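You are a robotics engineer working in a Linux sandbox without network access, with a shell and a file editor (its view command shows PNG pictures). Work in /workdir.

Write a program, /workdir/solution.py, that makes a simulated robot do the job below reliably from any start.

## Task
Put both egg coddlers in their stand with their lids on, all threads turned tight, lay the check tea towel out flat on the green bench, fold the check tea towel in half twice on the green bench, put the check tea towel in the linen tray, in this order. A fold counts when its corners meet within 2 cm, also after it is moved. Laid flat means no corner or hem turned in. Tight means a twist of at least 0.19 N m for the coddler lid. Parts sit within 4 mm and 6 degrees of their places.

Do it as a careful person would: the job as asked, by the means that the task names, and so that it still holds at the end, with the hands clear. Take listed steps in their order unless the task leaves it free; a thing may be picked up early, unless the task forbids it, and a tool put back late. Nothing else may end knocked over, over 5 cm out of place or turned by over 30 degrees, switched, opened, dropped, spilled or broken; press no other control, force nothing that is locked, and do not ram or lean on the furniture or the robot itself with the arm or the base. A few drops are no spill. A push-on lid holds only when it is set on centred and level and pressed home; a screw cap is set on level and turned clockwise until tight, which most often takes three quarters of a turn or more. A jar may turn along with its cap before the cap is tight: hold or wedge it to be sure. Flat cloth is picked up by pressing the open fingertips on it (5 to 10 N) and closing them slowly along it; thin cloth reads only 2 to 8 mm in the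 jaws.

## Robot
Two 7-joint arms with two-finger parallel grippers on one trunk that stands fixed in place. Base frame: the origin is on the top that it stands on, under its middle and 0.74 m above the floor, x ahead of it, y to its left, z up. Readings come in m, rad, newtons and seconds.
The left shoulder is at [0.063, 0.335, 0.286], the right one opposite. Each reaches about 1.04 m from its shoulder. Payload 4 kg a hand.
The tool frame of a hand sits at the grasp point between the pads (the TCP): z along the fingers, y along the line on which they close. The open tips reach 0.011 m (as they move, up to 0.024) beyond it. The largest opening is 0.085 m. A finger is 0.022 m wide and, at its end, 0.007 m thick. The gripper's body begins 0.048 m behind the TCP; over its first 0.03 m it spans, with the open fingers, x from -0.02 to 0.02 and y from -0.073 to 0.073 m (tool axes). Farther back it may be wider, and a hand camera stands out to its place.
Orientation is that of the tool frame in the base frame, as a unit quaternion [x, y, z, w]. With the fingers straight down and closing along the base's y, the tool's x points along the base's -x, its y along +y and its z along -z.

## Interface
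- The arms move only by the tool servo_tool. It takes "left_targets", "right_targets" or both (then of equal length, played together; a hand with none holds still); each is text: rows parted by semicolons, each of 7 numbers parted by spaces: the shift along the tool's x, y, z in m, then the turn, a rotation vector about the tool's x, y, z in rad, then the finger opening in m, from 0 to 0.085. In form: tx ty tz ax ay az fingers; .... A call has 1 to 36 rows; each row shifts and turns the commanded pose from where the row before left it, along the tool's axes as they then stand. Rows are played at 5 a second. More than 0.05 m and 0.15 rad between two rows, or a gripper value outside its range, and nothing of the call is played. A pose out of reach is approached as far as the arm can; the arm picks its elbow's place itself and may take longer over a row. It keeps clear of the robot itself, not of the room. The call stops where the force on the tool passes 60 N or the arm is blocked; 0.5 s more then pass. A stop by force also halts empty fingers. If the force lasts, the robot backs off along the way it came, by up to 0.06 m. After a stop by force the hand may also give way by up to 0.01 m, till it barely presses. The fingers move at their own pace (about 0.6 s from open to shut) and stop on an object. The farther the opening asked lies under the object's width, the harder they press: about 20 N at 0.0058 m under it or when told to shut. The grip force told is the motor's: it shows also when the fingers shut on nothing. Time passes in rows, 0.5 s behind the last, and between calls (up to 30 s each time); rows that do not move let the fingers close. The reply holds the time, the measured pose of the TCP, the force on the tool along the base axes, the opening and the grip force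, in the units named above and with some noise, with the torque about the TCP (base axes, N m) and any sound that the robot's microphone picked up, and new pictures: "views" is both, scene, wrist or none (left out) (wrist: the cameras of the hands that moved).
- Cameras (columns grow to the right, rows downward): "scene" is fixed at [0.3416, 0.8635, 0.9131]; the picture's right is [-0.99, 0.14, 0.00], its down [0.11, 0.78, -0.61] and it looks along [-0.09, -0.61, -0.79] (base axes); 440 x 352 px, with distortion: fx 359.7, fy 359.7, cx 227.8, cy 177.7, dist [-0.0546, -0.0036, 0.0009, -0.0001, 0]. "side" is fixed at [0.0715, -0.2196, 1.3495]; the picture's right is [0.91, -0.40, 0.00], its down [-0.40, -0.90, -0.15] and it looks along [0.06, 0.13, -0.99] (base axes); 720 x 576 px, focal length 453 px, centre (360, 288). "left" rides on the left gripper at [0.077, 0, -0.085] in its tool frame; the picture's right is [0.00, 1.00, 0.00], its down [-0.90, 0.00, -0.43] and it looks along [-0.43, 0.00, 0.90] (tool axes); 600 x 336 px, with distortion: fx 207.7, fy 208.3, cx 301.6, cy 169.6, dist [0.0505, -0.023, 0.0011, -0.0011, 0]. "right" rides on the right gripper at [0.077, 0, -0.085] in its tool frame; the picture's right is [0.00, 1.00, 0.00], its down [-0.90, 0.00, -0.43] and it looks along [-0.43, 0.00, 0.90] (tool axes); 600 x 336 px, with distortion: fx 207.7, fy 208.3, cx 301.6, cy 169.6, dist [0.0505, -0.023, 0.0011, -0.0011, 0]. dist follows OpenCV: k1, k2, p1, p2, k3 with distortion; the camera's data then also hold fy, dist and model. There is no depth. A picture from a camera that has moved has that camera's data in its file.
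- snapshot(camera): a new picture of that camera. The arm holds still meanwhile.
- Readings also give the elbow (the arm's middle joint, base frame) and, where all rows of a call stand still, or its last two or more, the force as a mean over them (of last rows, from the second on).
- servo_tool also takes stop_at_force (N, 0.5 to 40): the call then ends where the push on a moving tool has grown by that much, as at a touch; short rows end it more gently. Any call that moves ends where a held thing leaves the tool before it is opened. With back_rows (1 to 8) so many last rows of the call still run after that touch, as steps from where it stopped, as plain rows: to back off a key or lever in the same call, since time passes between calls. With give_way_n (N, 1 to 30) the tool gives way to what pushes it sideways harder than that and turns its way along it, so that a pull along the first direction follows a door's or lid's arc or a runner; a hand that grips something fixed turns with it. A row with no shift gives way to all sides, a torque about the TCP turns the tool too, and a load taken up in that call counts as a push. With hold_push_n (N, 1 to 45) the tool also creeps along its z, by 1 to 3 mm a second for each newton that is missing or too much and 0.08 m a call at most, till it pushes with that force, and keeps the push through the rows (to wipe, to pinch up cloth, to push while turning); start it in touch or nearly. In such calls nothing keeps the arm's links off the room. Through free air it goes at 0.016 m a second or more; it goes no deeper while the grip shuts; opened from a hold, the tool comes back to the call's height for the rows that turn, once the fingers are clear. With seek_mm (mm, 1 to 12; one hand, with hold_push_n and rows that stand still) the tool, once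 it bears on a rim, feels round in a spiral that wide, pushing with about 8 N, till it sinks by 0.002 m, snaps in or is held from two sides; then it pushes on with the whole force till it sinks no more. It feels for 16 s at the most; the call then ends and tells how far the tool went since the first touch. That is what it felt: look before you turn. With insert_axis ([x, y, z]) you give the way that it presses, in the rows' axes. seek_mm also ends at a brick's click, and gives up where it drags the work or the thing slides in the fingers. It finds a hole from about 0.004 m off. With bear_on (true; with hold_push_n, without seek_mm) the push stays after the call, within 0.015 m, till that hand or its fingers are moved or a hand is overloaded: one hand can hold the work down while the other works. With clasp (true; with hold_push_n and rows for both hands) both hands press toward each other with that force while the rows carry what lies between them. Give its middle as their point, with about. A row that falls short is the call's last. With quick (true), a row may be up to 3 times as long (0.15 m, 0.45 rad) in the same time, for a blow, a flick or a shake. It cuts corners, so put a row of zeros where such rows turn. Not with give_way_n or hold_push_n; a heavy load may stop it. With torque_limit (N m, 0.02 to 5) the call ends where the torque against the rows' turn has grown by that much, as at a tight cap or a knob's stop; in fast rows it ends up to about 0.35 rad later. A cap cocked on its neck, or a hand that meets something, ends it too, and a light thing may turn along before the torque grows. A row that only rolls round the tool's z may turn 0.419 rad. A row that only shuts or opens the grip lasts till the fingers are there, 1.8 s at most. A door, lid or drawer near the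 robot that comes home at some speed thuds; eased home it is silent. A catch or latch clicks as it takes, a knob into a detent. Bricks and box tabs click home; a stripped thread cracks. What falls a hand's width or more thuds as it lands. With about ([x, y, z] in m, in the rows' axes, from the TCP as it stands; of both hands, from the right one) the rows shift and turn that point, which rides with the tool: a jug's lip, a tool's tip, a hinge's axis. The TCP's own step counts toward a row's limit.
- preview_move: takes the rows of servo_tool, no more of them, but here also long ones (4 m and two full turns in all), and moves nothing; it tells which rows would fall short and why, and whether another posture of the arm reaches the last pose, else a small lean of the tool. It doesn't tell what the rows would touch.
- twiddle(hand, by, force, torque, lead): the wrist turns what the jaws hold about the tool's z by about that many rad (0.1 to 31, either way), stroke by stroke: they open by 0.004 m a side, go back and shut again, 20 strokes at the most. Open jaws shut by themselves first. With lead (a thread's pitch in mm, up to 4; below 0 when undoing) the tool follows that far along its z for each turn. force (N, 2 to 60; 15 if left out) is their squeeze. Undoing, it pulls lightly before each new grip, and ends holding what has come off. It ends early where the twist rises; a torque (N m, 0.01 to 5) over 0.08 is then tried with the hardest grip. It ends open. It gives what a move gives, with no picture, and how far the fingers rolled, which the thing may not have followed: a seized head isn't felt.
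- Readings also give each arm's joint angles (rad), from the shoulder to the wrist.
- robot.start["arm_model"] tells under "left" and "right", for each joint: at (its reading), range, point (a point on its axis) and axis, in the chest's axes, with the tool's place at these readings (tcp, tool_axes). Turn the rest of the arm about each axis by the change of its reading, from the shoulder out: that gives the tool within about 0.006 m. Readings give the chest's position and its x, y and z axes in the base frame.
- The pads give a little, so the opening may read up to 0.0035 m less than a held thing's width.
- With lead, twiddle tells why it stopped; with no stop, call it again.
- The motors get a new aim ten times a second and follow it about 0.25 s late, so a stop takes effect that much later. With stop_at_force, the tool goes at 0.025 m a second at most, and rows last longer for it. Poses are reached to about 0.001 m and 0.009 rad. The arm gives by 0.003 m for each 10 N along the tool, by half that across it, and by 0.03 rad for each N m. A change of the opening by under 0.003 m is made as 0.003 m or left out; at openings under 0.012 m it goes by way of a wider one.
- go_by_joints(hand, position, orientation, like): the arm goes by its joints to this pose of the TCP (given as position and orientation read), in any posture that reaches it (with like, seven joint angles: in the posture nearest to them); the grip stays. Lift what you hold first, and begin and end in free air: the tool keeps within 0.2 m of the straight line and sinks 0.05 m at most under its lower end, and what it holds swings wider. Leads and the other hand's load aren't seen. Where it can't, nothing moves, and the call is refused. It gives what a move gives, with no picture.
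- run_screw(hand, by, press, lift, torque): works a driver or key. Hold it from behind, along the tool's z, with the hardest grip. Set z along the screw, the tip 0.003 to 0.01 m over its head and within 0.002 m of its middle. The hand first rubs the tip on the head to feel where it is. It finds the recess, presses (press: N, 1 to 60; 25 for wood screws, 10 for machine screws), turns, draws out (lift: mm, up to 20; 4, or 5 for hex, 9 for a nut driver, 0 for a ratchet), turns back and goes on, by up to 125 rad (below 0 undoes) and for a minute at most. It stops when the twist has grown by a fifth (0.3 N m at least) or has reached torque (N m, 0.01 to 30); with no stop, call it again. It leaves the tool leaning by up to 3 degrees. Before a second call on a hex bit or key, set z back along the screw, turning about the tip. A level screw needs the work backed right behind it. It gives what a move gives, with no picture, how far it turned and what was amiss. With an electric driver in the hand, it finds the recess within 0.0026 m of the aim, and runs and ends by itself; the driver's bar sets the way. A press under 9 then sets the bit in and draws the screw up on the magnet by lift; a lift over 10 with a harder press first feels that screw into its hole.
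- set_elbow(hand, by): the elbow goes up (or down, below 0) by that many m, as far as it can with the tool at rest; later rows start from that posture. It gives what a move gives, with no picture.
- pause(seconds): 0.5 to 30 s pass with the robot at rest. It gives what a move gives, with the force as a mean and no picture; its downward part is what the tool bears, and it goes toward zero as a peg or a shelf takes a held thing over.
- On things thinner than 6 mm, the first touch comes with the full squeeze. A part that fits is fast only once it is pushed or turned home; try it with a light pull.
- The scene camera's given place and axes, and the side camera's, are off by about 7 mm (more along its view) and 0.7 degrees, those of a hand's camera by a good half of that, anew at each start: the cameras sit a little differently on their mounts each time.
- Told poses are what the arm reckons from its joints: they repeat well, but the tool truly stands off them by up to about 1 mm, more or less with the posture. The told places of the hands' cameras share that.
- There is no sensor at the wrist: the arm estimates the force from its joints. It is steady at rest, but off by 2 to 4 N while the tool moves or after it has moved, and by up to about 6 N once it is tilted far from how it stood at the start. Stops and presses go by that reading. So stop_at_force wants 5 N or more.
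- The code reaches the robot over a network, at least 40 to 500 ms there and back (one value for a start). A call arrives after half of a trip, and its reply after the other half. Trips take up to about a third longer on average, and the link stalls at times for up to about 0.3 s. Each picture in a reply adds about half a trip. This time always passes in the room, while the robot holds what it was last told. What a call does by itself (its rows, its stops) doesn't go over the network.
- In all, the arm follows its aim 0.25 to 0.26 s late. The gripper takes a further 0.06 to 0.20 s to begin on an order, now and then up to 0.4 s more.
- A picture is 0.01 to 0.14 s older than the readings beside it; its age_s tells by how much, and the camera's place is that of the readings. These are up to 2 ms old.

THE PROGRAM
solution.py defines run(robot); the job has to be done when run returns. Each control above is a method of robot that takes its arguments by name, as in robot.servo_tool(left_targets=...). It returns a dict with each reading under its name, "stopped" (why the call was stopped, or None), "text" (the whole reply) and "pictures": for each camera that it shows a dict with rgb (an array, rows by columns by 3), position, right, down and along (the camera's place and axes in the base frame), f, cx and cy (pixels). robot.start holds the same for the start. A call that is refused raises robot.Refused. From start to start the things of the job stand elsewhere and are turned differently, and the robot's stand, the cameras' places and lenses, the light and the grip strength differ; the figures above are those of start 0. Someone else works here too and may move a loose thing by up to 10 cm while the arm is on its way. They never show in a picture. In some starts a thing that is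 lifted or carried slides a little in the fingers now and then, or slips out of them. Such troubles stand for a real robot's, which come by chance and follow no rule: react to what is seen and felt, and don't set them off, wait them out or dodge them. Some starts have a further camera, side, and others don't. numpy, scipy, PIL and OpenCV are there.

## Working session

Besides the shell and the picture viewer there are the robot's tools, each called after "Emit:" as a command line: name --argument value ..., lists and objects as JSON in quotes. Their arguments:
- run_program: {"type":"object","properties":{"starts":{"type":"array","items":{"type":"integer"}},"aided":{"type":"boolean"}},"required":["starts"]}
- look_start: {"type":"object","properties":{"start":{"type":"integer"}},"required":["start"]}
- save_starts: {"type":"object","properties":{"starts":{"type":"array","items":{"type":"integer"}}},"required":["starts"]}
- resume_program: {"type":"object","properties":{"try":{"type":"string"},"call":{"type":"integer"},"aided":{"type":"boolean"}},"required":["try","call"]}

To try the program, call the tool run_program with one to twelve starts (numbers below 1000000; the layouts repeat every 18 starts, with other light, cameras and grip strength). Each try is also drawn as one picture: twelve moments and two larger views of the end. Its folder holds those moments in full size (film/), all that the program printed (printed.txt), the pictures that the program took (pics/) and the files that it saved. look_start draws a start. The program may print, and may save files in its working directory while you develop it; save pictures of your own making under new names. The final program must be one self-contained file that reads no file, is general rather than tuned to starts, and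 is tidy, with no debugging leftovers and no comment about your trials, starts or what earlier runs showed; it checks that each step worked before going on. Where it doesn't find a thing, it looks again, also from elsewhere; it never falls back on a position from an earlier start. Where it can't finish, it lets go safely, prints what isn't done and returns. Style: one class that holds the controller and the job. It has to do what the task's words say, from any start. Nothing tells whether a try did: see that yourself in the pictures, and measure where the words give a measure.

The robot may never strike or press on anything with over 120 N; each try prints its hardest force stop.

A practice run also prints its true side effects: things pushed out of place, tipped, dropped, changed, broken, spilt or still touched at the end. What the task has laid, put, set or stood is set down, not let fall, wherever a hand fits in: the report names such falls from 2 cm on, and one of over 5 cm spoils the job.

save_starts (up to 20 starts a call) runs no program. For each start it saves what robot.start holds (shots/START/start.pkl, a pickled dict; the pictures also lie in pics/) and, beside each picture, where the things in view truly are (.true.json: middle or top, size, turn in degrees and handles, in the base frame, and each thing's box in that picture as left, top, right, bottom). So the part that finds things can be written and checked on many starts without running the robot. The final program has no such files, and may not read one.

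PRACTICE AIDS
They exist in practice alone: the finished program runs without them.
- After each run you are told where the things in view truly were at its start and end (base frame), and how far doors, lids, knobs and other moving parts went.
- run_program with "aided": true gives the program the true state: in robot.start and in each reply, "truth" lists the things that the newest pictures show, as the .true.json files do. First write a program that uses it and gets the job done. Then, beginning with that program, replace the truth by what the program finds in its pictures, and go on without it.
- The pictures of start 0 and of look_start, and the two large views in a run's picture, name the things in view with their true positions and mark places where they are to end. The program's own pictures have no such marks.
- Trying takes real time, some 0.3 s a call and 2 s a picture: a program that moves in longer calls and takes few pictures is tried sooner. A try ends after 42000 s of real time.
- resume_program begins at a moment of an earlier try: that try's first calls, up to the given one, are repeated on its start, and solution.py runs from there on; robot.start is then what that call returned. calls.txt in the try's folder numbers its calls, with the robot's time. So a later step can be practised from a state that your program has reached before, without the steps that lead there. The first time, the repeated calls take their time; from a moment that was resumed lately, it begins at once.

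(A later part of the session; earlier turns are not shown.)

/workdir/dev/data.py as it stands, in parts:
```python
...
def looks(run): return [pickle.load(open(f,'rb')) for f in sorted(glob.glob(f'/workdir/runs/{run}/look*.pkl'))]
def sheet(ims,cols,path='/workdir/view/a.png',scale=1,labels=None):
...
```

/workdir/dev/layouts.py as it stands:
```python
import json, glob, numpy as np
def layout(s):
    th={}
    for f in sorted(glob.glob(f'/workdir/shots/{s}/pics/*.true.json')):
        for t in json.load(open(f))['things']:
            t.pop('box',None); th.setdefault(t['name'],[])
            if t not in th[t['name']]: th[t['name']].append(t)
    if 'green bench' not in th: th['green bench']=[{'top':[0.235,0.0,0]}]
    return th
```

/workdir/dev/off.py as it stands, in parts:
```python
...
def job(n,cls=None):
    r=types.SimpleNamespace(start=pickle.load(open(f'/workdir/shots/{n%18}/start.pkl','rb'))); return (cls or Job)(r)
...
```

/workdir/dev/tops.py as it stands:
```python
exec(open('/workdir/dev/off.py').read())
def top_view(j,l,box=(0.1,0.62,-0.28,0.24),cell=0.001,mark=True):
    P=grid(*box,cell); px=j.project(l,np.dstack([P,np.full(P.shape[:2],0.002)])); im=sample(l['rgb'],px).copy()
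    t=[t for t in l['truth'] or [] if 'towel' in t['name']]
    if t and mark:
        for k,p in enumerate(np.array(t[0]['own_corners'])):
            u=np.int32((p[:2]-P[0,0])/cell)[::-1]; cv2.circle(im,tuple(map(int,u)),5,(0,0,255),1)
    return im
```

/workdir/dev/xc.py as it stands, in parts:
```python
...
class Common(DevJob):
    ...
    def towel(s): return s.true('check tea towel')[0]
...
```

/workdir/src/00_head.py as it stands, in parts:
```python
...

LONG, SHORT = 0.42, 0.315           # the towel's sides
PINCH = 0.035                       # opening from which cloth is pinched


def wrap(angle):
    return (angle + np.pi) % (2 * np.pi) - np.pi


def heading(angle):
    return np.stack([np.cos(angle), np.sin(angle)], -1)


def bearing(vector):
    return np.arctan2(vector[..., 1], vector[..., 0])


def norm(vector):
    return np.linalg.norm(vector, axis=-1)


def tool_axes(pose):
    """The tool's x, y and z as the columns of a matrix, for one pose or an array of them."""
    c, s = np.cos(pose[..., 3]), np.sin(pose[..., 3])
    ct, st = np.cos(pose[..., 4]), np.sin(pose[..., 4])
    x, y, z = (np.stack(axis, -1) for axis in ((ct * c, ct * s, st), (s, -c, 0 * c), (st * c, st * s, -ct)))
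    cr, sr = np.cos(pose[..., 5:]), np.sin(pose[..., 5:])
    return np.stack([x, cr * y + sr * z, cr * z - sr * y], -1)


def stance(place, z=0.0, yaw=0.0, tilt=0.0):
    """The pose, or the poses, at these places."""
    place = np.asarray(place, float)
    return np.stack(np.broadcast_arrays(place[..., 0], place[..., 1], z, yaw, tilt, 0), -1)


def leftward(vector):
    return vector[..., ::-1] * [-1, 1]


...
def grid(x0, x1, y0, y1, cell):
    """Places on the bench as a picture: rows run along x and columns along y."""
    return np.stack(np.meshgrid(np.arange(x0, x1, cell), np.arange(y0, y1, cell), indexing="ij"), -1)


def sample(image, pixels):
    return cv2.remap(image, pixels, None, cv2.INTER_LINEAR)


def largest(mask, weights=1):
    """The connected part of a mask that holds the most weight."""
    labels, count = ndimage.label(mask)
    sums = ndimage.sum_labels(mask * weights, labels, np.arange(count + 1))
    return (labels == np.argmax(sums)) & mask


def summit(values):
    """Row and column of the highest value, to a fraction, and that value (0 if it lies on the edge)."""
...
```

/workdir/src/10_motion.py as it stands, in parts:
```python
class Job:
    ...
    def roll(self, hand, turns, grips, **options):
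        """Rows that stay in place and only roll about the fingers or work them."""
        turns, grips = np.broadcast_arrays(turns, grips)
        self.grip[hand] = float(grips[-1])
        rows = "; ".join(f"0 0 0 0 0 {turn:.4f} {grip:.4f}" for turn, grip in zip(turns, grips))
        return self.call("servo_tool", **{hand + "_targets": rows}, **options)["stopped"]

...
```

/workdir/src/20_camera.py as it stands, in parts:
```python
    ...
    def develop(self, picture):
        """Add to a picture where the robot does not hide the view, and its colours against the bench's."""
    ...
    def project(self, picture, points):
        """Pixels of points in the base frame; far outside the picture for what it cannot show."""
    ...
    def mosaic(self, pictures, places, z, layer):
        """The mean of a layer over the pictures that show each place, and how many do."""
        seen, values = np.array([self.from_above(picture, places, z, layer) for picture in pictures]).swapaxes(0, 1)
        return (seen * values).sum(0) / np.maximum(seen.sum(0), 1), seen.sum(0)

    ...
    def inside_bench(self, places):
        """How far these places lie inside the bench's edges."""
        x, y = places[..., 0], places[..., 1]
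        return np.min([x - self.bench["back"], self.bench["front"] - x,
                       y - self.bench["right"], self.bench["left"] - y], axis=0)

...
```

View /workdir/view/a.png

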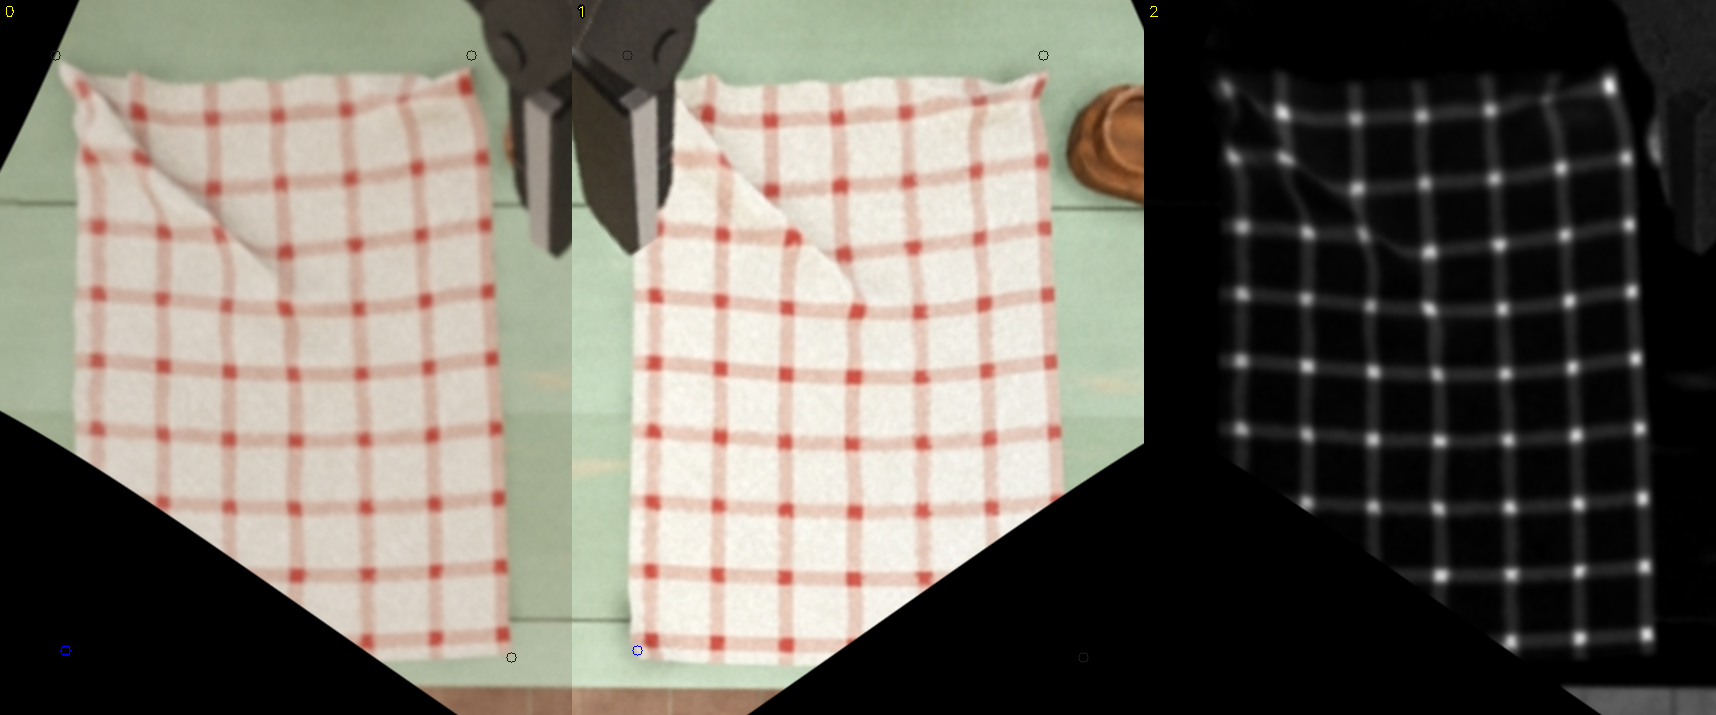

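```bash
cd /workdir && cat /tmp/t1.txt
python3 - <<'E'
def sub(f,a,b,n=1):
    s=open(f).read(); assert s.count(a)>=1,(f,a); open(f,'w').write(s.replace(a,b))
H='/workdir/src/00_head.py'
sub(H,'''LONG, SHORT = 0.42, 0.315           # the towel's sides
PINCH = 0.035                       # opening from which cloth is pinched
''','''LONG, SHORT = 0.42, 0.313           # the towel's sides
CHECK = 0.048                       # distance between the red dots of its pattern, 9 by 7 of them
FINE = 0.002                        # grain of the map of the towel
TIP = 0.026                         # height of the TCP while the fingertips stand on cloth
BITE = 0.031                        # how much of an edge the fingers take
TRAY = np.array([0.1375, 0.1075])   # half of the tray's length and width
''')
sub(H,'''def tool_axes(pose):''','''def unit(vector):
    return vector / norm(vector)[..., None]


def tool_axes(pose):''')
E
cat > src/40_seeing.py <<'E'
    # ------------------------------------------------------------------ seeing the towel

    def map_towel(self, pictures, z=0.002):
        """Map where the towel lies, and how red it is there."""
        places = grid(0.0, self.bench["front"], -0.7, 0.7, FINE)
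        (pale, count), (warm, _) = (self.mosaic(pictures, places, z, layer) for layer in ("pale", "warm"))
        red = (warm > 0.3) & (pale > 0.6 * warm)
        cloth = ndimage.binary_closing((pale > 0.085) & ((warm < 0.5 * pale + 0.17) | red), iterations=2)
        solid = ndimage.binary_opening(cloth & (self.inside_bench(places) > 0.003), np.ones((7, 7)))
        solid = ndimage.binary_dilation(largest(solid, (pale > 0.12) & (warm > 0.04)), iterations=6, mask=cloth)
        self.towel = dict(origin=places[0, 0], cloth=np.float32(ndimage.binary_fill_holes(solid)),
                          warm=np.float32(warm), seen=np.float32(count > 0))
        self.cloth = places[::4, ::4][self.towel["cloth"][::4, ::4] > 0]

    def towel_at(self, layer, places):
        cells = np.moveaxis(places - self.towel["origin"], -1, 0) / FINE
        return ndimage.map_coordinates(self.towel[layer], cells, order=1)

    def extent(self, places, direction, most=0.05):
        """How far the cloth goes on from these places."""
        line = places[..., None, :] + np.arange(0, most, 0.001)[:, None] * direction
        return 0.001 * np.cumprod(self.towel_at("cloth", line) > 0.5, -1).sum(-1)

    def dots(self):
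        """The red crossings of the pattern."""
        warm = self.towel["warm"]
        xx, xy, yy = (ndimage.gaussian_filter(warm, 1.8, order) for order in ((2, 0), (1, 1), (0, 2)))
        peak = (-(xx + yy) / 2 - np.hypot((xx - yy) / 2, xy)) * self.towel["cloth"]
        cells = np.argwhere((peak == ndimage.maximum_filter(peak, 9)) & (peak > max(0.3 * peak.max(), 0.004)))
        cells = [cell - 1 + summit(peak[cell[0] - 1:cell[0] + 2, cell[1] - 1:cell[1] + 2])[0]
                 for cell in cells if cell.min() > 0]
        return self.towel["origin"] + FINE * np.reshape(cells, (-1, 2))

    def on_hem(self, start, end):
        """Whether a stripe joins two dots, with the cloth's edge close by on its right."""
        line, inward = np.linspace(start, end, 7), leftward(unit(end - start))
        flanks = [self.towel_at("warm", line[2:-2] + aside * inward).mean() for aside in (0, 0.014, -0.014)]
        margins = self.extent(line[1:-1], -inward)
        beyond = line[1:-1] - (margins[:, None] + 0.004) * inward
        return (flanks[0] > max(flanks[1:]) + 0.03 and margins.max() < 0.034 and np.ptp(margins) < 0.009
                and self.extent(line[3], inward) > 0.025 and self.inside_bench(beyond).min() > 0.003
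                and self.towel_at("seen", beyond).min() > 0.5)

    def hems(self):
        """Rows of dots along the towel's edge, each with the cloth on its left, and whether its ends are corners."""
        dots = self.dots()
        links = [(a, b) for a, b in np.argwhere(abs(norm(dots[:, None] - dots) - 0.046) < 0.008)
                 if self.on_hem(dots[a], dots[b])]

        def joined(first, second, turn):
            angles = [bearing(dots[b] - dots[a]) for a, b in (first, second)]
            return first[1] == second[0] and abs(wrap(angles[1] - angles[0] - turn)) < 0.45

        hems = []
        for link in links:
            if not any(joined(other, link, 0) for other in links):
                row = [link]
                while len(row) < 8 and (onward := [other for other in links if joined(row[-1], other, 0)]):
                    row.append(onward[0])
                corners = (any(joined(other, row[0], np.pi / 2) for other in links),
                           any(joined(row[-1], other, np.pi / 2) for other in links))
                hems.append((dots[[link[0]] + [b for _, b in row]], corners))
        return hems

    def outline(self):
        """Corners of the four straight sides that fit the towel, and how far its edge strays from them.

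        They run from the near right corner to the far right, the far left and the near left one.
        """
        contours = cv2.findContours(np.uint8(self.towel["cloth"]), cv2.RETR_EXTERNAL, cv2.CHAIN_APPROX_NONE)[0]
        rim = self.towel["origin"] + FINE * max(contours, key=len)[:, 0, ::-1]
        turn = wrap(4 * np.radians(cv2.minAreaRect(np.float32(1000 * rim))[2])) / 4
        normals, offsets = [], []
        for outward in heading(turn + np.pi / 2 * np.arange(-2, 2)):
            along, out = rim @ leftward(outward), rim @ outward
            side = (out > out.max() - 0.03) & (along > along.min() + 0.03) & (along < along.max() - 0.03)
            slope, offset = np.polyfit(along[side], out[side], 1) if side.sum() > 5 else (0, out.max())
            normals.append(outward - slope * leftward(outward))
            offsets.append(offset + FINE / 2)
        normals, offsets = np.array(normals), np.array(offsets)
        corners = np.array([np.linalg.solve(normals[[i, i - 3]], offsets[[i, i - 3]]) for i in range(4)])
        stray = max(abs((rim @ normals.T - offsets).max(1)).max(), norm(rim[:, None] - corners).min(0).max())
        return corners, stray

E
mv src/40_towel.py dev/old40b.txt
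cat > dev/t7.py <<'E'
exec(open('/workdir/dev/tops.py').read())
from layouts import layout
def show(j,pics,lab,box=None):
    c=j.cloth.mean(0) if len(j.cloth) else np.array([.3,0]); box=box or (0.08,0.6,c[1]-.28,c[1]+.28); cell=0.0016
    P=grid(*box,cell); acc=0;n=0
    for l in pics:
        px=j.project(l,np.dstack([P,np.full(P.shape[:2],0.002)])); w=(sample(l['seen'],px)>0.99)[...,None]; acc=acc+sample(l['rgb'],px)*np.float32(w); n=n+w
    im=np.uint8(acc/np.maximum(n,1)).copy(); U=lambda p:tuple(map(int,((p[:2]-P[0,0])/cell)[::-1].round()))
    m=np.uint8(j.towel_at('cloth',P)>0.5); cv2.drawContours(im,cv2.findContours(m,0,1)[0],-1,(0,90,0),1)
    for d in j.dots(): cv2.circle(im,U(d),2,(0,0,0),-1)
    for row,cs in j.hems():
        cv2.polylines(im,[np.int32([U(d) for d in row])],False,(0,0,255),2)
        for d,k in zip(row[[0,-1]],cs):
            if k: cv2.circle(im,U(d),6,(255,255,0),2)
    return im
def bench(j,n):
    b=layout(n%18)['green bench'][0]['top']; j.bench=dict(back=b[0]-.34,front=b[0]+.34,right=b[1]-.59,left=b[1]+.59)
if __name__=='__main__':
    ims=[];lab=[]
    for d,idx in [('012_start72',[0]),('012_start72',[5]),('012_start72',[6]),('012_start73',[3]),('012_start76',[0]),('012_start76',[3]),('012_start80',[0]),('012_start80',[3]),('012_start81',[3]),('012_start82',[0]),('012_start82',[3]),('012_start87',[6]),('012_start87',[8]),('012_start90',[4]),('013_start87',[0,1]),('015_start87',[0,1]),('015_start87',[2,3]),('020_start87',[0,1]),('020_start87',[4,5]),('020_start87',[8])]:
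        n=int(d.split('start')[1]); L=looks(d); j=job(n); bench(j,n); pics=[j.develop(dict(L[i])) for i in idx]
        j.map_towel(pics); ims.append(show(j,pics,d)); c,s=j.outline(); lab.append(d[:3]+' %d %s %d'%(n,np.int32(1000*norm(c-np.roll(c,-1,0))),1000*s))
    sheet(ims,5,labels=lab)
E
python3 dev/t7.py
```

```text
0 ok sim 268 cpu 4 U U cal5 cal5 U sv5 l [60 0 0.11] c c:-0.45 [0 0 0.16] l:-0.30 [60 0 0.11] c c:-0.30 [60 0 0.18]
3 ok sim 279 cpu 3 U U cal5 U cal5 sv5 l [60 0 0.11] c c:-0.30 [60 0 0.13] j [0 0 0.06] l [60 0 0.11] c c [60 0 0.12]
5 ok sim 273 cpu 2 U U cal5 U cal5 sv5 l [60 0 0.11] c c [60 0 0.12] j:-0.30 [0 0 0.06] l [60 0 0.11] c c [60 0 0.16]
10 ok sim 272 cpu 2 U U cal5 U cal5 sv5 l [60 0 0.11] c c [60 0 0.12] j:-0.30 [0 0 0.06] l [60 0 0.11] c c [60 0 0.16]
14 ok sim 275 cpu 2 U U cal5 U cal4 sv5 l [60 0 0.11] c c [60 0 0.12] j:-0.30 [0 0 0.06] l [60 0 0.11] c c [60 0 0.12]
16 ok sim 289 cpu 3 U U cal5 U cal5 sv5 l [60 0 0.11] c c [60 0 0.12] j:-0.30 [0 0 0.06] l [60 0 0.11] c c [60 0 0.12]
17 ok sim 272 cpu 2 U U cal5 U cal4 sv5 l [60 0 0.11] c c [60 0 0.12] j:-0.30 [0 0 0.06] l [60 0 0.11] c c [60 0 0.12]
```

View /workdir/view/a.png

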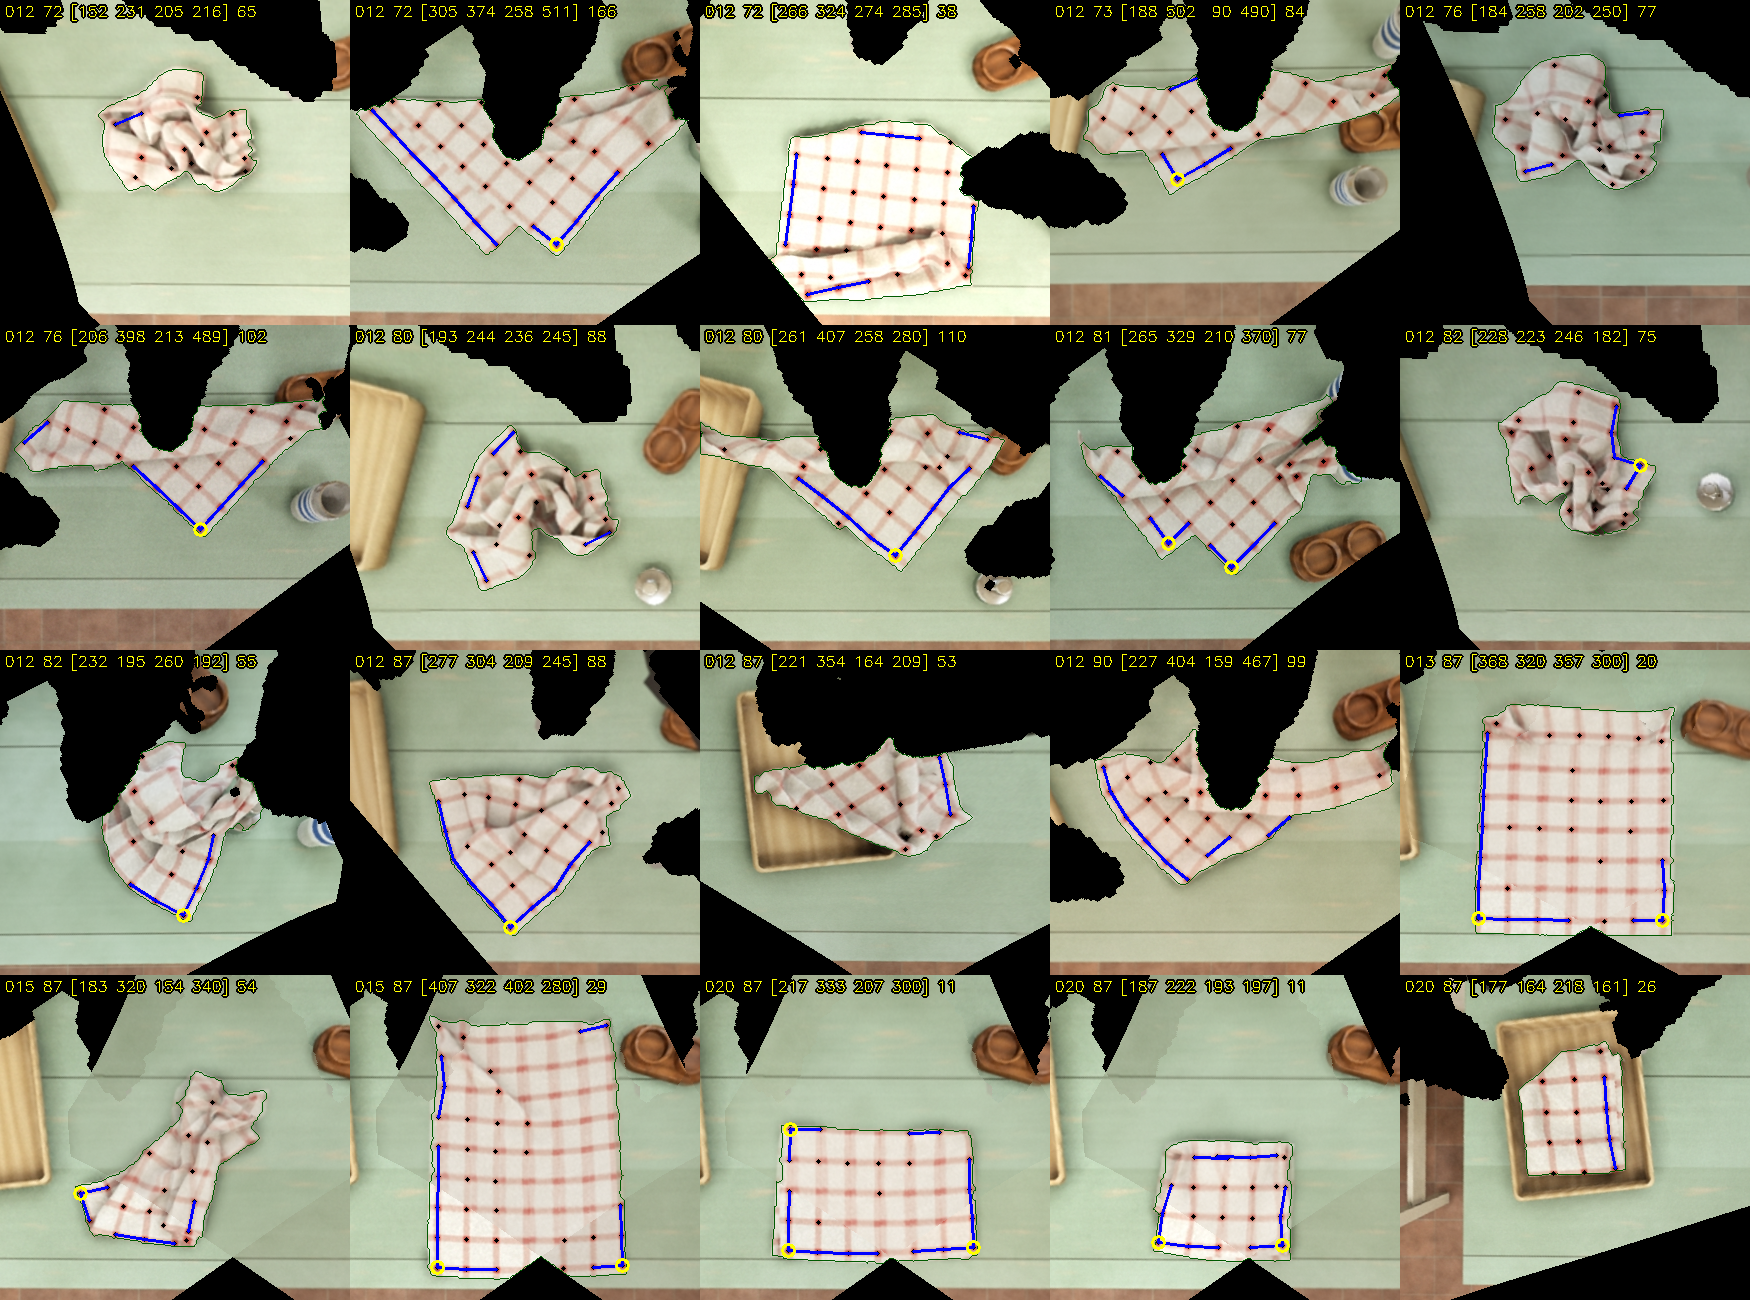

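```bash
cd /workdir && ls && ls src dev && wc -l src/*
```

```text
build.sh
dev
pics
runs
shots
show_starts.py
solution.py
src
start0
tile.py
view
dev:
base.py
cam.py
data.py
devbase.py
e1.py
e2.py
e3.py
e4.py
e5.py
e6.py
e7.py
fake.py
fit.py
kin0.py
layouts.py
model.py
off.py
old40.txt
old40b.txt
show.sh
t1.py
t4.py
t6.py
t7.py
tops.py
x1.py
x2.py
x3.py
x4.py
x5.py
x6.py
x7.py
x8.py
x9.py
xc.py

src:
00_head.py
10_motion.py
20_camera.py
30_coddlers.py
40_seeing.py
  159 src/00_head.py
  240 src/10_motion.py
  310 src/20_camera.py
  274 src/30_coddlers.py
   84 src/40_seeing.py
 1067 total
```

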